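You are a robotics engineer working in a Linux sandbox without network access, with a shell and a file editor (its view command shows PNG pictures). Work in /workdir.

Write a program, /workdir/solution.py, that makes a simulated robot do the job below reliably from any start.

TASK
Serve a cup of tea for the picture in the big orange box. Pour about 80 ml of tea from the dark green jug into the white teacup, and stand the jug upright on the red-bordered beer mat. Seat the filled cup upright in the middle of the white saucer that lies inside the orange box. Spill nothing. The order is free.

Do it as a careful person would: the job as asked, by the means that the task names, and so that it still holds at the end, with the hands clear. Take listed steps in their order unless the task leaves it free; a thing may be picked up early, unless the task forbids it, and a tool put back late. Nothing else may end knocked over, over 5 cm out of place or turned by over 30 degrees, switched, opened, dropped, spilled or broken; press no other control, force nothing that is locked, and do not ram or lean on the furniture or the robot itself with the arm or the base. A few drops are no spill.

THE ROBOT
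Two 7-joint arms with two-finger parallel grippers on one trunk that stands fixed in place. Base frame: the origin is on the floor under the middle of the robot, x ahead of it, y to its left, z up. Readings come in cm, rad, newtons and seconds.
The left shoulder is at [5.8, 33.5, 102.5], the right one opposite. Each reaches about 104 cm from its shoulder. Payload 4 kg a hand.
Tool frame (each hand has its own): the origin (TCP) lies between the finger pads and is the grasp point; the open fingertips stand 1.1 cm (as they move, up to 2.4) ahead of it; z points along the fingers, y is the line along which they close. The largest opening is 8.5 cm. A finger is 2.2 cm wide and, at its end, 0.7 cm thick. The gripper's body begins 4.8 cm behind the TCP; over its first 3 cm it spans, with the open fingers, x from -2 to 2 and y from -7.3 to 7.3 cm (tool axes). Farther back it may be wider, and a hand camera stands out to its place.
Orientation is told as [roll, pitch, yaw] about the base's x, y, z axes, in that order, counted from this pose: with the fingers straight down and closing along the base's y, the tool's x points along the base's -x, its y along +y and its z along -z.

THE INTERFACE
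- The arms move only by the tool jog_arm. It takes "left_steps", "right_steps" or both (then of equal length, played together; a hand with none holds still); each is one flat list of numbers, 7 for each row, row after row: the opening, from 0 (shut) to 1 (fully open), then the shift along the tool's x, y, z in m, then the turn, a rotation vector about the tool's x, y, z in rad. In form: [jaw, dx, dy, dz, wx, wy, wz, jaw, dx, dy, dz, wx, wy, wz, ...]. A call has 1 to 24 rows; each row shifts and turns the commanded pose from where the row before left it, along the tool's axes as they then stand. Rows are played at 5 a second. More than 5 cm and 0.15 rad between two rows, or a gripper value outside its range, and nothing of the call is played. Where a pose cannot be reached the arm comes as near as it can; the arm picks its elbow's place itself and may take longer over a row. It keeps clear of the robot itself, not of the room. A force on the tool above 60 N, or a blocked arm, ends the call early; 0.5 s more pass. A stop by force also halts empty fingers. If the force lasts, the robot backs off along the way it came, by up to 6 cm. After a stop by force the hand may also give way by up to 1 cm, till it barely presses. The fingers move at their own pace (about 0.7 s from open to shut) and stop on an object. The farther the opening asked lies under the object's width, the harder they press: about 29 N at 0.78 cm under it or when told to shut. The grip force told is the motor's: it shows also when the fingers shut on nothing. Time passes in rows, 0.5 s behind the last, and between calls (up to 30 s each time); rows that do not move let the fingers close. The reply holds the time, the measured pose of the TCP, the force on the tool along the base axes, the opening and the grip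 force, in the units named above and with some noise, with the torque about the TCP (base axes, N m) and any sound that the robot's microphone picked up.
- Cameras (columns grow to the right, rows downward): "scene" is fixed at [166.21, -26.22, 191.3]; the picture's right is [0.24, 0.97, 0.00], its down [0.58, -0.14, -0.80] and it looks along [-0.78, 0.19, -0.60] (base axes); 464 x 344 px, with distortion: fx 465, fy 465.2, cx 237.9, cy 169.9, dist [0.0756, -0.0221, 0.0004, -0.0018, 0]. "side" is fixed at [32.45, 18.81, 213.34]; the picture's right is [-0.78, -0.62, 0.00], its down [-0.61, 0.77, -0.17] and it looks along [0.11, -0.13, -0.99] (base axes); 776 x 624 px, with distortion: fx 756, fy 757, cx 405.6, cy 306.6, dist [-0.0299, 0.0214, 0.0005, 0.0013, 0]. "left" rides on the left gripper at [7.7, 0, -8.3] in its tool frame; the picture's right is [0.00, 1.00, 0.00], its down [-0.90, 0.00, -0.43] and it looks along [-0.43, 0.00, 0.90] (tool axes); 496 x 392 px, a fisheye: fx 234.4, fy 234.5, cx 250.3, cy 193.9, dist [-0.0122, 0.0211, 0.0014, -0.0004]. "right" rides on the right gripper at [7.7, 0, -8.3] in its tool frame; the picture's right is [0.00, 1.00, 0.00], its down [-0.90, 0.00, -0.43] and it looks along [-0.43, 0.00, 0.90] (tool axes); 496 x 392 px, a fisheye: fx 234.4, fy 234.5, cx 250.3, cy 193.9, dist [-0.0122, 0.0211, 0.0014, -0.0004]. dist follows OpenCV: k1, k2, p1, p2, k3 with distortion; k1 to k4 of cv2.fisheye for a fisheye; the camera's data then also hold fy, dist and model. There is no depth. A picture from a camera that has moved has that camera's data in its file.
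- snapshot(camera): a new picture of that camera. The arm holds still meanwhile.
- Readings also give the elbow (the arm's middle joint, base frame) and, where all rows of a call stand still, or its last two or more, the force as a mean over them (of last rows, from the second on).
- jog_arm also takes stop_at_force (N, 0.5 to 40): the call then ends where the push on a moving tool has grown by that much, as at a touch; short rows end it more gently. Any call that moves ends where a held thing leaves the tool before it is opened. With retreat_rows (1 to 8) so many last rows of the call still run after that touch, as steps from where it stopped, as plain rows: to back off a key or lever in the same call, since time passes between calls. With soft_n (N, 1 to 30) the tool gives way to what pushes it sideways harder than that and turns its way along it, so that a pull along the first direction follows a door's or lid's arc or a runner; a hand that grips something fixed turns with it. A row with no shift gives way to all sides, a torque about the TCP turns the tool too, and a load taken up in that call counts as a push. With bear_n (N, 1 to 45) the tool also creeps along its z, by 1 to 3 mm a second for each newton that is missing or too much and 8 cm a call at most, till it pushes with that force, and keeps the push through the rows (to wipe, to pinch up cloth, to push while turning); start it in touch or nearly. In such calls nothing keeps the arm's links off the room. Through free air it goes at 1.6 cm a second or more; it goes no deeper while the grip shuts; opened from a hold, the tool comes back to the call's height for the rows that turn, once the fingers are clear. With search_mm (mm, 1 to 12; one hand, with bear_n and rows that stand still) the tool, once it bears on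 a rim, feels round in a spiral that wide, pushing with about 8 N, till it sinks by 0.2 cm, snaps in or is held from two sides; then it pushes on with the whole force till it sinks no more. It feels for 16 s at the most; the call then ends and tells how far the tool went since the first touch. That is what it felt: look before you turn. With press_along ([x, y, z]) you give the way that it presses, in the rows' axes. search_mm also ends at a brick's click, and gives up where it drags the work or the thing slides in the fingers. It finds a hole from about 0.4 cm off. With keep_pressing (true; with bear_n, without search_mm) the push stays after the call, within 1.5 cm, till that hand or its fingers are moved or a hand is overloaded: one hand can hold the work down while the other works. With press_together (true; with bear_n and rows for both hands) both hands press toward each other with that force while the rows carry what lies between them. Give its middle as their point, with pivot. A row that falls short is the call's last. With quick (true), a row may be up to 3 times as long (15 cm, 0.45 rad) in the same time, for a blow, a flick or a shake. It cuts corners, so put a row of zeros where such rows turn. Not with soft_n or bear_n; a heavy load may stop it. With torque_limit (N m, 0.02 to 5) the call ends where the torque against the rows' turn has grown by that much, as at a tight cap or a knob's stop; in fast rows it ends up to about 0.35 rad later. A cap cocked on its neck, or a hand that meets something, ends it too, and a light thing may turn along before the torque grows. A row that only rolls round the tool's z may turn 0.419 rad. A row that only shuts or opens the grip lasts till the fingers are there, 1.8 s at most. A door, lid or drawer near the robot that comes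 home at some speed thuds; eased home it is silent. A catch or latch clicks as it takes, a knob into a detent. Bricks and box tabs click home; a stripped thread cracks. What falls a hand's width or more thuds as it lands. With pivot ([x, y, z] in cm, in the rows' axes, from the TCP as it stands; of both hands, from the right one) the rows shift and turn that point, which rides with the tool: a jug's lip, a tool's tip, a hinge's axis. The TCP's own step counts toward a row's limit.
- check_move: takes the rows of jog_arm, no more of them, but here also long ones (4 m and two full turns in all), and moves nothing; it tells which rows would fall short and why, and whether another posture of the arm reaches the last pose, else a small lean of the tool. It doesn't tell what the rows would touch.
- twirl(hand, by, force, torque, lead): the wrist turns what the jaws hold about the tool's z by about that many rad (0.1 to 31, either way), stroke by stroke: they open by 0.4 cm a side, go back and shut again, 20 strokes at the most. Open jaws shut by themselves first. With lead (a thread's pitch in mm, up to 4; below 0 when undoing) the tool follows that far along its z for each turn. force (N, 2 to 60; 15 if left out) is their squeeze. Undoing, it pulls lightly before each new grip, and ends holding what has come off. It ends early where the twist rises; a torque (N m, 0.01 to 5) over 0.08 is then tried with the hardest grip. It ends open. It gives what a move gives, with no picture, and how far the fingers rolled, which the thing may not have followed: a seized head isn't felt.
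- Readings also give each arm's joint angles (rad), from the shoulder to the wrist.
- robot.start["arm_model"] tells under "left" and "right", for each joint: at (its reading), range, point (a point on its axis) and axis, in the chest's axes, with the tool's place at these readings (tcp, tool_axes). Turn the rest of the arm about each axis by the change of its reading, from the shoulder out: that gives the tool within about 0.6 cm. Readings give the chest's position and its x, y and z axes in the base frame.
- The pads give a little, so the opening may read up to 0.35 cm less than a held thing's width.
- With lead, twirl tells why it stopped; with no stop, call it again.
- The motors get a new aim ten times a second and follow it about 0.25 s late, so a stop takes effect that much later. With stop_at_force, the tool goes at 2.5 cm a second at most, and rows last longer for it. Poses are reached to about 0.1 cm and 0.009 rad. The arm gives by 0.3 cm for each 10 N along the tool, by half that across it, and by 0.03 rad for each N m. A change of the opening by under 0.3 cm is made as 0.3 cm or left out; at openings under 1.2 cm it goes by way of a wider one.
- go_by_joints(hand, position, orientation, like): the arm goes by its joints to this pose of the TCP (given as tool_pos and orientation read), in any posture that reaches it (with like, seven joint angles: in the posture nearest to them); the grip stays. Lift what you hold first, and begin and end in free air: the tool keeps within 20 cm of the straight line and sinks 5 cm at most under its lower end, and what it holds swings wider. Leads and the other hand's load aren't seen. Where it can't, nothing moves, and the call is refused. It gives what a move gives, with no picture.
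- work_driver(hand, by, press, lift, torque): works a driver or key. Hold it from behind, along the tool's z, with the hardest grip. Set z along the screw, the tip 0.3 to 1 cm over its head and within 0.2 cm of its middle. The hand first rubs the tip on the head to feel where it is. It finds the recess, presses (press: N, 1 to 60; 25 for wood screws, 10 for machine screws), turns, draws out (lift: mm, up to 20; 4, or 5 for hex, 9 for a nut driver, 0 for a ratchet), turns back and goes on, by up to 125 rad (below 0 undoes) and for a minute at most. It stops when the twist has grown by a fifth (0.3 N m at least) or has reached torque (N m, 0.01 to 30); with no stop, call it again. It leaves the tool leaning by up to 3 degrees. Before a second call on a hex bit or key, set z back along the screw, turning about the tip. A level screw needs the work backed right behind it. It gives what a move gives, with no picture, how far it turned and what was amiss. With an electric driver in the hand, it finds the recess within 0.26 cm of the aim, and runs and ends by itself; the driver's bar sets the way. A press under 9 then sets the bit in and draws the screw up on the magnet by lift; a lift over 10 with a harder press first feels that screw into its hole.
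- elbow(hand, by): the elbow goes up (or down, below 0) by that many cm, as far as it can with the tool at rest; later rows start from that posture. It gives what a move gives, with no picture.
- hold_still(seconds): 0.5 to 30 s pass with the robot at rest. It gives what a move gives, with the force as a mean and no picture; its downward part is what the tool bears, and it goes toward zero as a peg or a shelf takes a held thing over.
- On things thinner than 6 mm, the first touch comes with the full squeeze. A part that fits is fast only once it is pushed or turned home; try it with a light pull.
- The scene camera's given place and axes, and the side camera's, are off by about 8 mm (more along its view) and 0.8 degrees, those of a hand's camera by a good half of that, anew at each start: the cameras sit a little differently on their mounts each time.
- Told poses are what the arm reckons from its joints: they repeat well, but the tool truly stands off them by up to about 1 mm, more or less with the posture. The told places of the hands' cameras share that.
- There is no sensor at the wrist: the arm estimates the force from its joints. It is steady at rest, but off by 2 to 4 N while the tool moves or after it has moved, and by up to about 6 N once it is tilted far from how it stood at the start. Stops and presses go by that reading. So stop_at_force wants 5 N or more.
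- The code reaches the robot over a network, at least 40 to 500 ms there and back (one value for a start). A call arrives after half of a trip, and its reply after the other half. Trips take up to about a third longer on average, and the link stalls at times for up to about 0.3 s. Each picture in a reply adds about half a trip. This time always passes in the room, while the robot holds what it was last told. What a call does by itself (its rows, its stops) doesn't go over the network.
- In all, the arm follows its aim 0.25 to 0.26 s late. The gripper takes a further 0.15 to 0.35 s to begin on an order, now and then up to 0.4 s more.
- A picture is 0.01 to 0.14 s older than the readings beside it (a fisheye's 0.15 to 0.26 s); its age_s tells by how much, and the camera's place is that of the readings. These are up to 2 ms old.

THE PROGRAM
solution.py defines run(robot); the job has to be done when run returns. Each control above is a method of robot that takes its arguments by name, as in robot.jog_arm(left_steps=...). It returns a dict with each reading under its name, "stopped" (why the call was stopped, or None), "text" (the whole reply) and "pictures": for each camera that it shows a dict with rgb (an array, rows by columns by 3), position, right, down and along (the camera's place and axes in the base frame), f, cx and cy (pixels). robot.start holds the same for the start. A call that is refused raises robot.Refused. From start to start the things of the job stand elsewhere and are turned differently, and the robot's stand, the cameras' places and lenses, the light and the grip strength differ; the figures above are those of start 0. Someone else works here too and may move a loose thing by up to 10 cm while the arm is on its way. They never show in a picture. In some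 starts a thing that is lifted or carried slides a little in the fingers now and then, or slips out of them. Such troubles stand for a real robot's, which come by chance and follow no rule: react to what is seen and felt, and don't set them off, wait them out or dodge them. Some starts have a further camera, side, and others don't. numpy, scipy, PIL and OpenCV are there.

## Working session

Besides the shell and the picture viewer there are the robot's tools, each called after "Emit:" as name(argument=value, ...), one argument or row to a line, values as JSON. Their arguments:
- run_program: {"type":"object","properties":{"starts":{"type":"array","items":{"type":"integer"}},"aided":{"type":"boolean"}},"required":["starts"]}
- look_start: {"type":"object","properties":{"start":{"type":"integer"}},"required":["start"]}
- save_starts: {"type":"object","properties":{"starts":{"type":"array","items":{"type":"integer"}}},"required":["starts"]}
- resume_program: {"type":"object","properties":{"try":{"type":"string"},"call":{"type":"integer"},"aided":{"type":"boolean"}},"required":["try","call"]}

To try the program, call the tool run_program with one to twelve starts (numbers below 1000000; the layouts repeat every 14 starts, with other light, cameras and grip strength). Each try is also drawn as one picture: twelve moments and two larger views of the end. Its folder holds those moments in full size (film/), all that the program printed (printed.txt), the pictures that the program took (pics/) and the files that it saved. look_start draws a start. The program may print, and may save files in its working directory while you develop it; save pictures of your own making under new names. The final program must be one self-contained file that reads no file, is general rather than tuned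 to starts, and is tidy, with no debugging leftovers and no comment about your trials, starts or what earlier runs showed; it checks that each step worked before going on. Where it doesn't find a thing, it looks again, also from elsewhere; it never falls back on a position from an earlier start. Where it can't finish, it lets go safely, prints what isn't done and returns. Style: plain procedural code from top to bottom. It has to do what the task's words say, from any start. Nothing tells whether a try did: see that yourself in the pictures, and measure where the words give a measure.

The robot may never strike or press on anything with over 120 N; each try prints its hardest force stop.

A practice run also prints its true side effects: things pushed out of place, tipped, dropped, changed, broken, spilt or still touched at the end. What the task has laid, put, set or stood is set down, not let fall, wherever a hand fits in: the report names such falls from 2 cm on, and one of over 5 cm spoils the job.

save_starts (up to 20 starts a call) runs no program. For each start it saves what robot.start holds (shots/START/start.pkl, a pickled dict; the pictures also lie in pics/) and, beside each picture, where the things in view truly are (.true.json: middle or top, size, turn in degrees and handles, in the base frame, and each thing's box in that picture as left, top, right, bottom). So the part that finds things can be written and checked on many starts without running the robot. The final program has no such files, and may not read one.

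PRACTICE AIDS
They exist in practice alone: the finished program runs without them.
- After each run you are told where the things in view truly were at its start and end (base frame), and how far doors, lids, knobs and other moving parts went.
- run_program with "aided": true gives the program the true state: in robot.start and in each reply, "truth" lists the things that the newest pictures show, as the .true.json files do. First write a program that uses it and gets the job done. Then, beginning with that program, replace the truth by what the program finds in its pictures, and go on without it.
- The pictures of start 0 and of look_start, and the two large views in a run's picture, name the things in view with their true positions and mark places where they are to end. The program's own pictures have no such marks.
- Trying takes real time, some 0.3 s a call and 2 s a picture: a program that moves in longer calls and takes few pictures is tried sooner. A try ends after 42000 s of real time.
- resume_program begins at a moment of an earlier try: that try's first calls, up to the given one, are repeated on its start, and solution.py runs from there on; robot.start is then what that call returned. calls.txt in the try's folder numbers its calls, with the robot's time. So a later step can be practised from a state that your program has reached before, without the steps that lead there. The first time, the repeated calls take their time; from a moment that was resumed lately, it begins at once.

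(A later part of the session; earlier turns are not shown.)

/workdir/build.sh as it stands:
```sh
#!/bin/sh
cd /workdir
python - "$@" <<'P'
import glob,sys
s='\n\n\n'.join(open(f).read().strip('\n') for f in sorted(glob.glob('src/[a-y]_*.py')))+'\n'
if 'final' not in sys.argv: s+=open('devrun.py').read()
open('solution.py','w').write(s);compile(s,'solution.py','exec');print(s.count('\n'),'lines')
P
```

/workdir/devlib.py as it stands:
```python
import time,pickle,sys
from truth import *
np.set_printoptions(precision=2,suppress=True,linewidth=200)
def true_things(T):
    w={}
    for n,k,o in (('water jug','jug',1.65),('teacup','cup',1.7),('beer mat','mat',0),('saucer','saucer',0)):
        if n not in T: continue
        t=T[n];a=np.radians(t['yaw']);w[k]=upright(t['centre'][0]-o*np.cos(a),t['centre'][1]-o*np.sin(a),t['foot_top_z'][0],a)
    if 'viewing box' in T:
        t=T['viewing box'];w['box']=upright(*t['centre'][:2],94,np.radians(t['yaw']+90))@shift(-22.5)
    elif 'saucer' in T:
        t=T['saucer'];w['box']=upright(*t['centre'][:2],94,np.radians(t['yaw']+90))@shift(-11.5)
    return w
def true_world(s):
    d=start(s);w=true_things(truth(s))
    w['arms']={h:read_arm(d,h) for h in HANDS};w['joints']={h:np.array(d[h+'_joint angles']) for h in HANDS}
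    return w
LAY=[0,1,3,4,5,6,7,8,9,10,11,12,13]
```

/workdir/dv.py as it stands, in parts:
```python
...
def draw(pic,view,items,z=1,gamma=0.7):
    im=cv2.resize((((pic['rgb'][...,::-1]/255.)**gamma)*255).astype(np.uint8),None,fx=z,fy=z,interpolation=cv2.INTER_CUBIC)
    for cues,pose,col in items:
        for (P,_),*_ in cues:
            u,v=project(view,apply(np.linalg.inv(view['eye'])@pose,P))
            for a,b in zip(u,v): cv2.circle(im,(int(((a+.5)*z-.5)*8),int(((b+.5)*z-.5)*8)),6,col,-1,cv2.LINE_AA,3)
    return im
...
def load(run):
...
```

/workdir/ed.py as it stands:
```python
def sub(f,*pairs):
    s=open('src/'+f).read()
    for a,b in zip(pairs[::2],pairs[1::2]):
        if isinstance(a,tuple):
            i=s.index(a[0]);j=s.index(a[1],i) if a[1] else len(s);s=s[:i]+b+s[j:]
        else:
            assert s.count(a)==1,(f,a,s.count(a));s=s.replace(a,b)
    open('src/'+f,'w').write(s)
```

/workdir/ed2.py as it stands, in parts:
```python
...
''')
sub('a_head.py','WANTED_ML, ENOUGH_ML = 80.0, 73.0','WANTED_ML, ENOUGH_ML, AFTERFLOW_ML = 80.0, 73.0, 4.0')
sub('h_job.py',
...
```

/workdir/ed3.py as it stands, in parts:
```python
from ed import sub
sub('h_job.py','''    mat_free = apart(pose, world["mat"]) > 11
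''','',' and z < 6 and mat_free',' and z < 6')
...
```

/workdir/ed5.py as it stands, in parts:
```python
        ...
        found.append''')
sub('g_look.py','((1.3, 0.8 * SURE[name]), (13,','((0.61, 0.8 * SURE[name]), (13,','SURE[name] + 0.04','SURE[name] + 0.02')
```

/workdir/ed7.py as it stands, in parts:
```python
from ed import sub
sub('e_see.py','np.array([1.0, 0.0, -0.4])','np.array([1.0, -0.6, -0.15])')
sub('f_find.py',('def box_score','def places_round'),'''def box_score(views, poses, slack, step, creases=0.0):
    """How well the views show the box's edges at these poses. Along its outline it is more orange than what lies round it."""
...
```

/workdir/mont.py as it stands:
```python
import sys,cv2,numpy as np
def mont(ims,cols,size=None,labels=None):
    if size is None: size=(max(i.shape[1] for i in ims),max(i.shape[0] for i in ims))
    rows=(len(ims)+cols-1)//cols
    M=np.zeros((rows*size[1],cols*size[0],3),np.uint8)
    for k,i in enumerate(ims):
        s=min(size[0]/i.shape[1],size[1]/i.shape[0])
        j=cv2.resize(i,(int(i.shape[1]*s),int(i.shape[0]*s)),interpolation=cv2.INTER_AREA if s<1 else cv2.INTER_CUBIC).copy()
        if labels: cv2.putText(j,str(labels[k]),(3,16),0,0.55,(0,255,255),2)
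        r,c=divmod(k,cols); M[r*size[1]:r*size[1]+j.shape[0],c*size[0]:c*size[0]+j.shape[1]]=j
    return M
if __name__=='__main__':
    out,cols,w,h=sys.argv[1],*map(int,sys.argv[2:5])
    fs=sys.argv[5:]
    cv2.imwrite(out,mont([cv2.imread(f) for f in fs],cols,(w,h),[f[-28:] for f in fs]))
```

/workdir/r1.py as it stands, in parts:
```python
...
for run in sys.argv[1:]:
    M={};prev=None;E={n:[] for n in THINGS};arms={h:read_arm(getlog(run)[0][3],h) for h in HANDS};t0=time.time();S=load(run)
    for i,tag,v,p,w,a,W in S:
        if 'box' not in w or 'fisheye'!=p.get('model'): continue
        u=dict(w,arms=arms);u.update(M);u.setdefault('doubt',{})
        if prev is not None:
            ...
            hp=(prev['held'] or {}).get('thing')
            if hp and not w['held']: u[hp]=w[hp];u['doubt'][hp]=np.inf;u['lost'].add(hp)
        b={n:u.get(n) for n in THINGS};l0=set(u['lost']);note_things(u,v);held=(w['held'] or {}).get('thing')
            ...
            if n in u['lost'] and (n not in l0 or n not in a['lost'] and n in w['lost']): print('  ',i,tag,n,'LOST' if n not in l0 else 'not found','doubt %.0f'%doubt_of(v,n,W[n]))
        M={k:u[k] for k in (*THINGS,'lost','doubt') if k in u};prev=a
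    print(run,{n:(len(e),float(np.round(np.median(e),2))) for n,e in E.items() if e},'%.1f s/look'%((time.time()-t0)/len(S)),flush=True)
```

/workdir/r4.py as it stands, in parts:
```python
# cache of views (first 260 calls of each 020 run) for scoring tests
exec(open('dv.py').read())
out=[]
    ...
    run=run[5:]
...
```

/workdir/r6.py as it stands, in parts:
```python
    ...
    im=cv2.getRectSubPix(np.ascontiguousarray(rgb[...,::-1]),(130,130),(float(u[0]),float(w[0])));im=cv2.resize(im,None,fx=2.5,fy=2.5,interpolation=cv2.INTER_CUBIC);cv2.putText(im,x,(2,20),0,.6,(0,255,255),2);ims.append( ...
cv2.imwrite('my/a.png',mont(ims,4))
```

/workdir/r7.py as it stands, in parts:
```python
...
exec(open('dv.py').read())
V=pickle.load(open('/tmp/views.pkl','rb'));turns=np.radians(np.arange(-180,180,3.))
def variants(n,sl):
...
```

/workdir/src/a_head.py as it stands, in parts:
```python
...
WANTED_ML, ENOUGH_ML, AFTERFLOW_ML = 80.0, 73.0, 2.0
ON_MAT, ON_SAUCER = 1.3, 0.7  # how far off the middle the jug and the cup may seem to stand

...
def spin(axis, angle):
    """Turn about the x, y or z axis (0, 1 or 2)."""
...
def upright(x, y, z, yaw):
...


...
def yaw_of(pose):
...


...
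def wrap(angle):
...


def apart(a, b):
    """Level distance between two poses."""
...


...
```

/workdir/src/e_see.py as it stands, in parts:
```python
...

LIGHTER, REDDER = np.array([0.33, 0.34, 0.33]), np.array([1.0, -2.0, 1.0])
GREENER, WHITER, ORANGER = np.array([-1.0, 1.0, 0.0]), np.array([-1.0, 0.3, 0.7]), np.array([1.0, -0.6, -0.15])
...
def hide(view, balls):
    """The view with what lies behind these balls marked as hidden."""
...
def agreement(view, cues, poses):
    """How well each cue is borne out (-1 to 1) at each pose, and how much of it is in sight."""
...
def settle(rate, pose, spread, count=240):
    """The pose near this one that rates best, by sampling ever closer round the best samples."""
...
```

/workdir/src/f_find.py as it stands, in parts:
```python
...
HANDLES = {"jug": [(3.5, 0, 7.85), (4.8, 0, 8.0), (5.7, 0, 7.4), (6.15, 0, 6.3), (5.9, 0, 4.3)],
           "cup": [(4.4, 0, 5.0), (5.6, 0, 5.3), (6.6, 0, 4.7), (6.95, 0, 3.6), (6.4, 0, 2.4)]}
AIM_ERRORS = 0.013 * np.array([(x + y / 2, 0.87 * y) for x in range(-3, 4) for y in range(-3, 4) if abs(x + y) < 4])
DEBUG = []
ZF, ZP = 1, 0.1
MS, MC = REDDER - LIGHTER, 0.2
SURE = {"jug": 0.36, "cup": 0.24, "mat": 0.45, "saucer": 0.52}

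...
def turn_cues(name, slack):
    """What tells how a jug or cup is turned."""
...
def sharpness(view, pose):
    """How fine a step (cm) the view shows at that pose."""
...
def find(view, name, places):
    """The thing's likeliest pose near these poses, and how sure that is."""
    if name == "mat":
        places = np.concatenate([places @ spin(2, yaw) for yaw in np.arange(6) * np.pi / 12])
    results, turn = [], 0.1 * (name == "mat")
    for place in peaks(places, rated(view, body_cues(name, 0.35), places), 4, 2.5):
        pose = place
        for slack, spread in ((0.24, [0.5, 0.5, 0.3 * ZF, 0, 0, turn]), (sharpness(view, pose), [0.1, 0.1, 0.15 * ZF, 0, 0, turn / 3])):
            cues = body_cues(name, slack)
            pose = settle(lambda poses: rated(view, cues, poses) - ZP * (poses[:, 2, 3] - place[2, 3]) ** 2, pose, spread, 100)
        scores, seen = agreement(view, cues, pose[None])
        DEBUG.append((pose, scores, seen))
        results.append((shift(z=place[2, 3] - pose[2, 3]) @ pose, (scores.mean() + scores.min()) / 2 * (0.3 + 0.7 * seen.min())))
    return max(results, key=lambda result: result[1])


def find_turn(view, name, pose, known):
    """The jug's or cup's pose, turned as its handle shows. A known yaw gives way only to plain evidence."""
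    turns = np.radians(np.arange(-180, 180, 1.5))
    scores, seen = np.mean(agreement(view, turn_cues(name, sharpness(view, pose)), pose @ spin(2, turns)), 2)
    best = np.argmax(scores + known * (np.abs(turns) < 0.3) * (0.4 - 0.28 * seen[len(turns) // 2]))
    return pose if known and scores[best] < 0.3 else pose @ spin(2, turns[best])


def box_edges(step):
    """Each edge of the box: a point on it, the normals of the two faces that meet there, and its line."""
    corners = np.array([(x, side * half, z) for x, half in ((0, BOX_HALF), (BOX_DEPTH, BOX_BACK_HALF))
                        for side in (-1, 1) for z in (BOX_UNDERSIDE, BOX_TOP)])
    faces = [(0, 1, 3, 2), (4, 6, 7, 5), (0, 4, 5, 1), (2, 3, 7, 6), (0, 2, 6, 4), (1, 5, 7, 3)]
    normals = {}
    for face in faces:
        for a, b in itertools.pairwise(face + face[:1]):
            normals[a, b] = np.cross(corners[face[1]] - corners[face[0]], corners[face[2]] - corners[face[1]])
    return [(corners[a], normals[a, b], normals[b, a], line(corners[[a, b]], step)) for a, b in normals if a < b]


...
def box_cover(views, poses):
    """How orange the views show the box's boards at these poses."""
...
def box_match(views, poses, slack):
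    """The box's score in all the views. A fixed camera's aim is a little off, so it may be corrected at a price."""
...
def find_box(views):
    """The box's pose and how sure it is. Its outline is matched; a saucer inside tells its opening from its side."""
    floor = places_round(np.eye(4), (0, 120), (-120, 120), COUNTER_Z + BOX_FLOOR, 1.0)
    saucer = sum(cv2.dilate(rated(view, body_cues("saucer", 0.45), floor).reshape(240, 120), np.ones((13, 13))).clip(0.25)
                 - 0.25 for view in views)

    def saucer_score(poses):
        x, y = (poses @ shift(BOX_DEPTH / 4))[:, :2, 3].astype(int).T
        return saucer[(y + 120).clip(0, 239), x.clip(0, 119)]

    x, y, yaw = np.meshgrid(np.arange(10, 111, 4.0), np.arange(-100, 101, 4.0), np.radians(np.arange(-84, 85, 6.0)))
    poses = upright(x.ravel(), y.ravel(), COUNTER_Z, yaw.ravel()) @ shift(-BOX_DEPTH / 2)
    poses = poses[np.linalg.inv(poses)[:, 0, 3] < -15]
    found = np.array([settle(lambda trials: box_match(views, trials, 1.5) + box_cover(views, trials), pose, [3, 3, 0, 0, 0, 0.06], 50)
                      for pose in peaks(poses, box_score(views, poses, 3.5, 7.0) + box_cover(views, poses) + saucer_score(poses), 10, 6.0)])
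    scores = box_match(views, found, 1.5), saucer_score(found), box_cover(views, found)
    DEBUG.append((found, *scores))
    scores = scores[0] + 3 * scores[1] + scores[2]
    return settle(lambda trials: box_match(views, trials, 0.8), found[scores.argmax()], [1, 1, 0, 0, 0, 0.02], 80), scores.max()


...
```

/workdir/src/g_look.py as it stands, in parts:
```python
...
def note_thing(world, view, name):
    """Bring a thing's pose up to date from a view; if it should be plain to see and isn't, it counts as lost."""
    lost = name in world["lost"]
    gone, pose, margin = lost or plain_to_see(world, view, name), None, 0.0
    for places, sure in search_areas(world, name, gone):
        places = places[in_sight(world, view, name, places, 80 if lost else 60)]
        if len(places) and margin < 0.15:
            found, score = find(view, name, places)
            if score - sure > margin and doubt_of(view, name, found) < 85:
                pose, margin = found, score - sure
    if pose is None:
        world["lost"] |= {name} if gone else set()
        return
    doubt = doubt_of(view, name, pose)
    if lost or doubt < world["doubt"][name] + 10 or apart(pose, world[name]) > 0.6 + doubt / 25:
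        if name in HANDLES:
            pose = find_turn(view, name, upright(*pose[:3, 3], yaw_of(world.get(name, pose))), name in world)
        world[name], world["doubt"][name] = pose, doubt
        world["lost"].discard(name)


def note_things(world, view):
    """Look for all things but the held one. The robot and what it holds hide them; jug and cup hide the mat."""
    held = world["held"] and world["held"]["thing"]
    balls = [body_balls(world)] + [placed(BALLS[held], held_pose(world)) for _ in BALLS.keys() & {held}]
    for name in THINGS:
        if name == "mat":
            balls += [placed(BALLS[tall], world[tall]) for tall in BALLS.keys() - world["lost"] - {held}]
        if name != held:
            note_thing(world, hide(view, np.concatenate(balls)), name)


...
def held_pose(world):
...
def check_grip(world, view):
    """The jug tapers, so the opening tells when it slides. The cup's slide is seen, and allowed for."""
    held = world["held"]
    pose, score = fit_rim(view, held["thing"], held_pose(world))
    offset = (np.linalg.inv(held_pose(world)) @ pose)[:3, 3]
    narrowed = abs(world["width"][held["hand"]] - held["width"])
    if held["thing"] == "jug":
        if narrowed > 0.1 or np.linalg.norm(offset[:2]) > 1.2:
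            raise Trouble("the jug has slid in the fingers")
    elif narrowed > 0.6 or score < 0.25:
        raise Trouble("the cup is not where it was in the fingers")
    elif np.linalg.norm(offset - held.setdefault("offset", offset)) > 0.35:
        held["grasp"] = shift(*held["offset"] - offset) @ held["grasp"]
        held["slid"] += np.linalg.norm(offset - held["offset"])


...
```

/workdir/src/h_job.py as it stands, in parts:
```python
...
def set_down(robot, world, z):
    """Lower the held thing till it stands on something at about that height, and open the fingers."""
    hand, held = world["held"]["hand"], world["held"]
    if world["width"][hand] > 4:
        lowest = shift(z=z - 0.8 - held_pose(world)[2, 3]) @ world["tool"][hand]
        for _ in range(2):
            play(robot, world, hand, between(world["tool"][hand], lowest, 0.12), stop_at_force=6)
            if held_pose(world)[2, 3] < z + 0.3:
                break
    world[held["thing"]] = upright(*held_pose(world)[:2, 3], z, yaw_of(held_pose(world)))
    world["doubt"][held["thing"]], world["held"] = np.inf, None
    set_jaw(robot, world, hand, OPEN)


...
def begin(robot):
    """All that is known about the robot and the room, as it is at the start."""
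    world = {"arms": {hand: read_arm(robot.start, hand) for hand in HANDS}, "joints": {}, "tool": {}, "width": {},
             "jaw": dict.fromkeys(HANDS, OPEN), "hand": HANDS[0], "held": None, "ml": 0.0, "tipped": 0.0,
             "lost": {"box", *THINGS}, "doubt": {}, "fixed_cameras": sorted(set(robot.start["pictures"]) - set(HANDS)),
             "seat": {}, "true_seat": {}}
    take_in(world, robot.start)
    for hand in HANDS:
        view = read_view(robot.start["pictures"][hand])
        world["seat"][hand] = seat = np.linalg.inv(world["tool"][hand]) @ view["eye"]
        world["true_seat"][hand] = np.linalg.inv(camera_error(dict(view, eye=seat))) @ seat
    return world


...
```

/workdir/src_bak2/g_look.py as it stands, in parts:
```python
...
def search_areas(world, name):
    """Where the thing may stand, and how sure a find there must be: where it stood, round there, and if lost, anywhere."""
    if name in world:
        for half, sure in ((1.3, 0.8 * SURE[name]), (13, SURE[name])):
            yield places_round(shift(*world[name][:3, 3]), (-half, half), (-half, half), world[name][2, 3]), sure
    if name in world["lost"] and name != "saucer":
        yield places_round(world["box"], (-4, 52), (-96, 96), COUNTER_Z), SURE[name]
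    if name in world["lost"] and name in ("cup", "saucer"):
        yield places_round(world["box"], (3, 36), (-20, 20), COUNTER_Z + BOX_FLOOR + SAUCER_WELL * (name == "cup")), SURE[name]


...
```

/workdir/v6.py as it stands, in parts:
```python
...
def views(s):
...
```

```bash
cd /workdir && cat > r9.py <<'E'
exec(open('dv.py').read())
V=pickle.load(open('/tmp/views.pkl','rb'));ims=[]
for x in sys.argv[1:]:
    a,b,c,f=x.split(':');run,i,tag,n,rgb,v,B,W,plain=[s for s in V if (s[0],s[1],s[3])==(a,int(b),c)][0]
    v=hide(dict(v,depth=np.zeros(rgb.shape[:2])),B)
    im=draw({'rgb':rgb},v,[(turn_cues(n,.1),W[n],(0,255,0)),(turn_cues(n,.1),W[n]@spin(2,np.radians(float(f))),(255,0,0))],1,.7);im[v['depth']<999]//=2
    cv2.putText(im,x,(2,20),0,.6,(0,255,255),2);ims.append(im)
cv2.imwrite('my/a.png',mont(ims,3))
E
python r9.py 210:68:cup:90 213:73:cup:-147 219:88:cup:-144 220:18:cup:-99 223:206:cup:81 216:75:cup:-156
```

```text
(no output)
```

View /workdir/my/a.png

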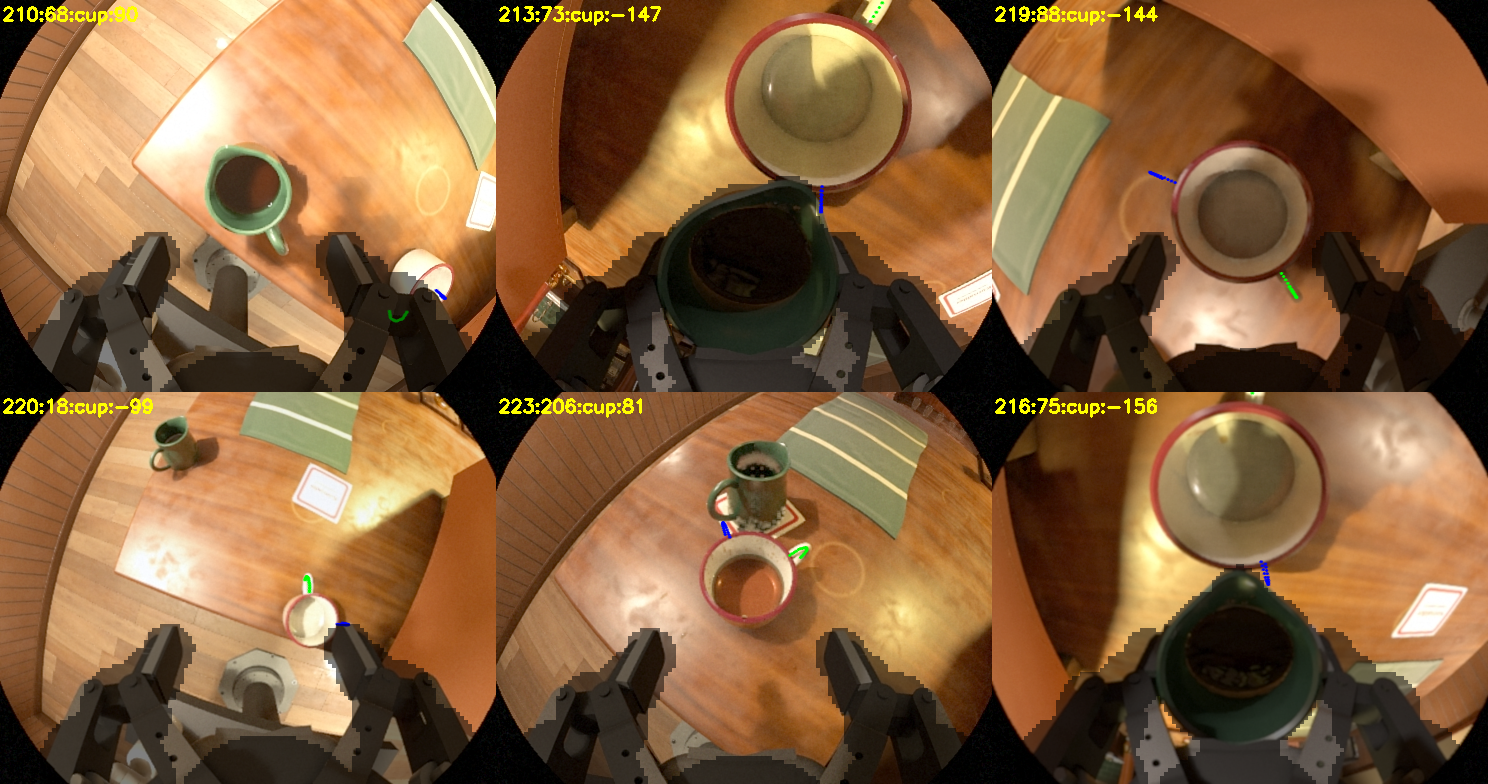

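```bash
cd /workdir && export OMP_NUM_THREADS=1; python - <<'E'
from ed import sub
sub('f_find.py','DEBUG = []\nZF, ZP = 1, 0.1\nMS, MC = REDDER - LIGHTER, 0.2\n','TURNS = np.radians(np.arange(-180, 180, 1.5))\n',
 'MS, MC)','INKIER, 0.1)','0.3 * ZF','0.3','0.15 * ZF','0.15','ZP *','0.1 *','        DEBUG.append((pose, scores, seen))\n','','    DEBUG.append((found, *scores))\n','',
 ('    scores = box_match(views, found, 1.5), ','    return settle(lambda trials: box_match(views, trials, 0.8)'),'    scores = box_match(views, found, 1.5) + 3 * saucer_score(found) + box_cover(views, found)\n',
 ('def find_turn','def box_edges'),'''def votes_for(pose):
    """A modest vote for the way this pose is turned."""
    return 0.15 * np.exp(-np.square(wrap(TURNS - yaw_of(pose)) / 0.1))


def handle_votes(view, name, pose):
    """How much the view speaks for each turn of the jug or cup. Stains and glare count for little."""
    scores, seen = np.mean(agreement(view, turn_cues(name, sharpness(view, pose)), upright(*pose[:3, 3], TURNS)), 2)
    return np.clip(scores * seen - 0.3, 0, 0.3) + 0.03 * scores * seen


''')
sub('e_see.py','LIGHTER, REDDER = np.array([0.33, 0.34, 0.33]), np.array([1.0, -2.0, 1.0])','LIGHTER, REDDER, INKIER = np.array([0.33, 0.34, 0.33]), np.array([1.0, -2.0, 1.0]), np.array([0.5, -1.0, -0.3])')
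sub('g_look.py',('    if lost or doubt < world["doubt"]','def note_things'),'''    moved = name not in world or apart(pose, world[name]) > 0.6 + doubt / 25
    if moved or doubt < world["doubt"][name] + 10:
        world["doubt"][name] = doubt
    else:
        pose = world[name]
    if name in HANDLES:
        earlier = 0.0 if name not in world else votes_for(world[name]) / 3 if moved else world["votes"][name]
        world["votes"][name] = votes = earlier + handle_votes(view, name, pose)
        pose = upright(*pose[:3, 3], TURNS[votes.argmax()])
    world[name] = pose
    world["lost"].discard(name)


''','if narrowed > 0.1 or np.linalg.norm(offset[:2]) > 1.2:','if narrowed > 0.1 or score > 0.28 and np.linalg.norm(offset[:2]) > 1.2:')
sub('h_job.py','''    world["doubt"][held["thing"]], world["held"] = np.inf, None
''','''    world["votes"][held["thing"]] = votes_for(held_pose(world))
    world["doubt"][held["thing"]], world["held"] = np.inf, None
''','"doubt": {}, "fixed_cameras"','"doubt": {}, "votes": {}, "fixed_cameras"')
sub('a_head.py','1.3, 0.7','1.3, 0.8')
s=open('r1.py').read()
s=s.replace("u.setdefault('doubt',{})","u.setdefault('doubt',{});u.setdefault('votes',{})").replace("u['lost'].add(hp)","u['lost'].add(hp);u['votes'][hp]=votes_for(W[hp])").replace("'lost','doubt')","'lost','doubt','votes')").replace("S=load(run)","S=[s for s in load(run) if s[0]<340]")
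open('r1.py','w').write(s)
E
(python r1.py 020_start210 020_start211 020_start213 020_start214 020_start215 020_start216 > /tmp/a.txt 2>&1 &
python r1.py 020_start219 020_start220 020_start223 020_start217 020_start218 020_start221 > /tmp/b.txt 2>&1; wait); cat /tmp/a.txt /tmp/b.txt | cut -c1-170
```

```text
020_start210 {'jug': (21, 0.25), 'cup': (45, 0.23), 'mat': (32, 0.3), 'saucer': (4, 0.2)} 0.1 s/look
   208 carry/look_round mat err 1.4 yaw 0 doubt 49
020_start211 {'jug': (15, 0.16), 'cup': (38, 0.21), 'mat': (5, 0.24), 'saucer': (3, 0.18)} 0.2 s/look
020_start213 {'jug': (5, 0.08), 'cup': (27, 0.16), 'mat': (7, 0.22), 'saucer': (4, 0.24)} 0.1 s/look
020_start214 {'jug': (11, 0.06), 'cup': (18, 0.17), 'mat': (6, 0.26), 'saucer': (4, 0.13)} 0.2 s/look
   65 pour mat err 1.3 yaw 0 doubt 65
020_start215 {'jug': (8, 0.11), 'cup': (44, 0.12), 'mat': (15, 0.34), 'saucer': (11, 0.24)} 0.1 s/look
020_start216 {'jug': (8, 0.16), 'cup': (60, 0.17), 'mat': (6, 0.2), 'saucer': (5, 0.13)} 0.2 s/look
020_start219 {'jug': (3, 0.16), 'cup': (31, 0.08), 'mat': (3, 0.26), 'saucer': (1, 0.32)} 0.3 s/look
020_start220 {'jug': (21, 0.08), 'cup': (45, 0.24), 'mat': (25, 0.23), 'saucer': (3, 0.31)} 0.1 s/look
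   252 survey/look_at/look_round cup err 0.1 yaw 70 doubt 37
   256 pick/look_round cup err 0.1 yaw 70 doubt 21
   262 pick/look_round cup err 0.2 yaw 70 doubt 23
020_start223 {'jug': (18, 0.16), 'cup': (40, 0.12), 'mat': (30, 0.2), 'saucer': (1, 0.15)} 0.2 s/look
   18 survey/look_at/look_round jug err 0.2 yaw 15 doubt 55
020_start217 {'jug': (5, 0.21), 'cup': (63, 0.25), 'mat': (39, 0.08), 'saucer': (3, 0.14)} 0.1 s/look
020_start218 {'jug': (8, 0.23), 'cup': (25, 0.22), 'mat': (1, 0.12), 'saucer': (5, 0.19)} 0.2 s/look
020_start221 {'jug': (7, 0.21), 'cup': (65, 0.15), 'mat': (13, 0.12), 'saucer': (1, 0.15)} 0.2 s/look
```

```bash
cd /workdir && export OMP_NUM_THREADS=1; python - <<'E'
from ed import sub
sub('f_find.py','"""A modest vote for the way this pose is turned."""\n    return 0.15 *','"""A vote for the way this pose is turned, worth about two plain views."""\n    return 0.5 *')
sub('g_look.py','votes_for(world[name]) / 3','votes_for(world[name]) / 10')
E
python r1.py 020_start223 020_start220 | cut -c1-150 & cat fake.py | head -90; wait
```

```text
# kinematic stand-in: fake.py PART NPARTS [noise]
exec(open('dv.py').read())
import builtins
class Fake:
    class Refused(Exception): pass
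    def __init__(s,n):
        s.start=start(n);s.W=true_world(n);s.q=s.W['joints'];s.w={h:8.52 for h in HANDS};s.held=None;s.t=0;s.ml=0;s.low=9;s.rng=np.random.default_rng(n)
    def tool(s,h): return forward(s.W['arms'][h],s.q[h][None])[0][0]
    def step(s,h):
        if s.held:
            s.W[s.held[0]]=s.tool(h)@s.held[1]
            if s.held[0]=='jug': s.ml=max(s.ml,215*(tilt_of(s.W['jug'])-.93))
        r=arm_room(s.W,h,s.q[h][None])[0][0];f=sys._getframe(2);tag=[]
        while f.f_code.co_name!='run': tag.append(f.f_code.co_name);f=f.f_back
        if r<s.low: s.low=r;s.where=('/'.join(tag[::-1][1:]),h,s.q[h].round(2),round(s.t))
    def reply(s,stop=None):
        r={'stopped':stop}
        for h in HANDS:
            t,p,_=forward(s.W['arms'][h],s.q[h][None]);r.update({h+'_tool_pos':t[0,:3,3],h+'_orientation':Rotation.from_matrix((t[0]@FINGERS_DOWN)[:3,:3]).as_euler('xyz'),h+'_joint angles':s.q[h],h+'_width':s.w[h],h+'_elbow':p[0,3]})
        return r
    def jog_arm(s,**k):
        h='left' if 'left_steps' in k else 'right';t=s.tool(h);s.t+=.7
        for row in np.reshape(k[h+'_steps'],(-1,7)):
            assert np.linalg.norm(row[1:4])<=.05 and np.linalg.norm(row[4:])<=.15,row
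            t=t@small_motion(np.r_[row[1:4]*100,row[4:]]);s.t+=.2;a=s.W['arms'][h]
            for _ in range(2): s.q[h]=np.clip(s.q[h]+joint_step(a,s.q[h][None],t[None])[0],a['low'],a['high'])
            if row[0]<.5 and not s.held:
                n=min(BALLS,key=lambda n:apart(s.W[n],t));s.held=n,np.linalg.inv(s.tool(h))@s.W[n];s.w[h]=6.5 if n=='jug' else 7.95
            if row[0]>.5 and s.held: P=s.W[s.held[0]];s.W[s.held[0]]=upright(*P[:2,3],101.2 if P[2,3]>99 else 94.2 if apart(P,s.W['mat'])<5 else 94,yaw_of(P));s.held=None;s.w[h]=8.52
            s.step(h)
            if s.held and 'stop_at_force' in k and s.W[s.held[0]][2,3]<(101.2 if s.W[s.held[0]][2,3]>99 else 94.1): return s.reply('force')
        return s.reply()
    def go_by_joints(s,hand,position,orientation,like):
        a=s.q[hand];s.t+=1+np.abs(like-a).max()/.3
        for k in np.linspace(0,1,6): s.q[hand]=a+(like-a)*k;s.step(hand)
        return s.reply()
    def hold_still(s,seconds): s.t+=seconds
N=float(sys.argv[3]) if len(sys.argv)>3 else .3
def look(robot,world,hand):
    robot.t+=1
    for n in THINGS:
        if n!=(world['held'] or {}).get('thing') and (n in world['lost'] or apart(robot.W[n],world['tool'][hand])<25):
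            d=apart(robot.W[n],world['tool'][hand])+10;world[n]=shift(*robot.rng.normal(size=2)*N*min(d,40)/40)@robot.W[n];world['lost'].discard(n)
def locate_box(robot,world):
    world['box']=robot.W['box']@shift(*robot.rng.normal(size=2)*N);world['lost'].discard('box')
    for h in HANDS: draw_back(robot,world,h)
look_round=look
_pick=pick
def pick(r,w,j):
    g=j['plan']['grasp'];print('[h%d l%d r%.1f%s]'%(np.degrees(np.arctan2(g[1,2],g[0,2])),np.degrees(np.arccos(-g[2,2])),j['plan']['room'],'D'*('path' in j['plan'])));_pick(r,w,j)
def tea_in_cup(v,c): return R.ml
for n in (LAY[int(sys.argv[1])::int(sys.argv[2])] if len(sys.argv)<5 else map(int,sys.argv[4:])):
    R=Fake(n);out=[];print=lambda *a:out.append(' '.join(map(str,a)).replace('The ','').replace(' hand is to','').replace(' the',''));t0=time.time();run(R);print=builtins.print
    print(n,' | '.join(out),'t=%.0f cpu=%.0f low %.1f jug %.1f cup %.1f'%(R.t,time.time()-t0,R.low,apart(R.W['jug'],R.W['mat']),apart(R.W['cup'],R.W['saucer'])),R.where,flush=True)
020_start223 {'jug': (18, 0.16), 'cup': (40, 0.12), 'mat': (30, 0.2), 'saucer': (1, 0.52)} 0.2 s/look
020_start220 {'jug': (21, 0.07), 'cup': (45, 0.24), 'mat': (25, 0.23), 'saucer': (3, 0.31)} 0.1 s/look
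```

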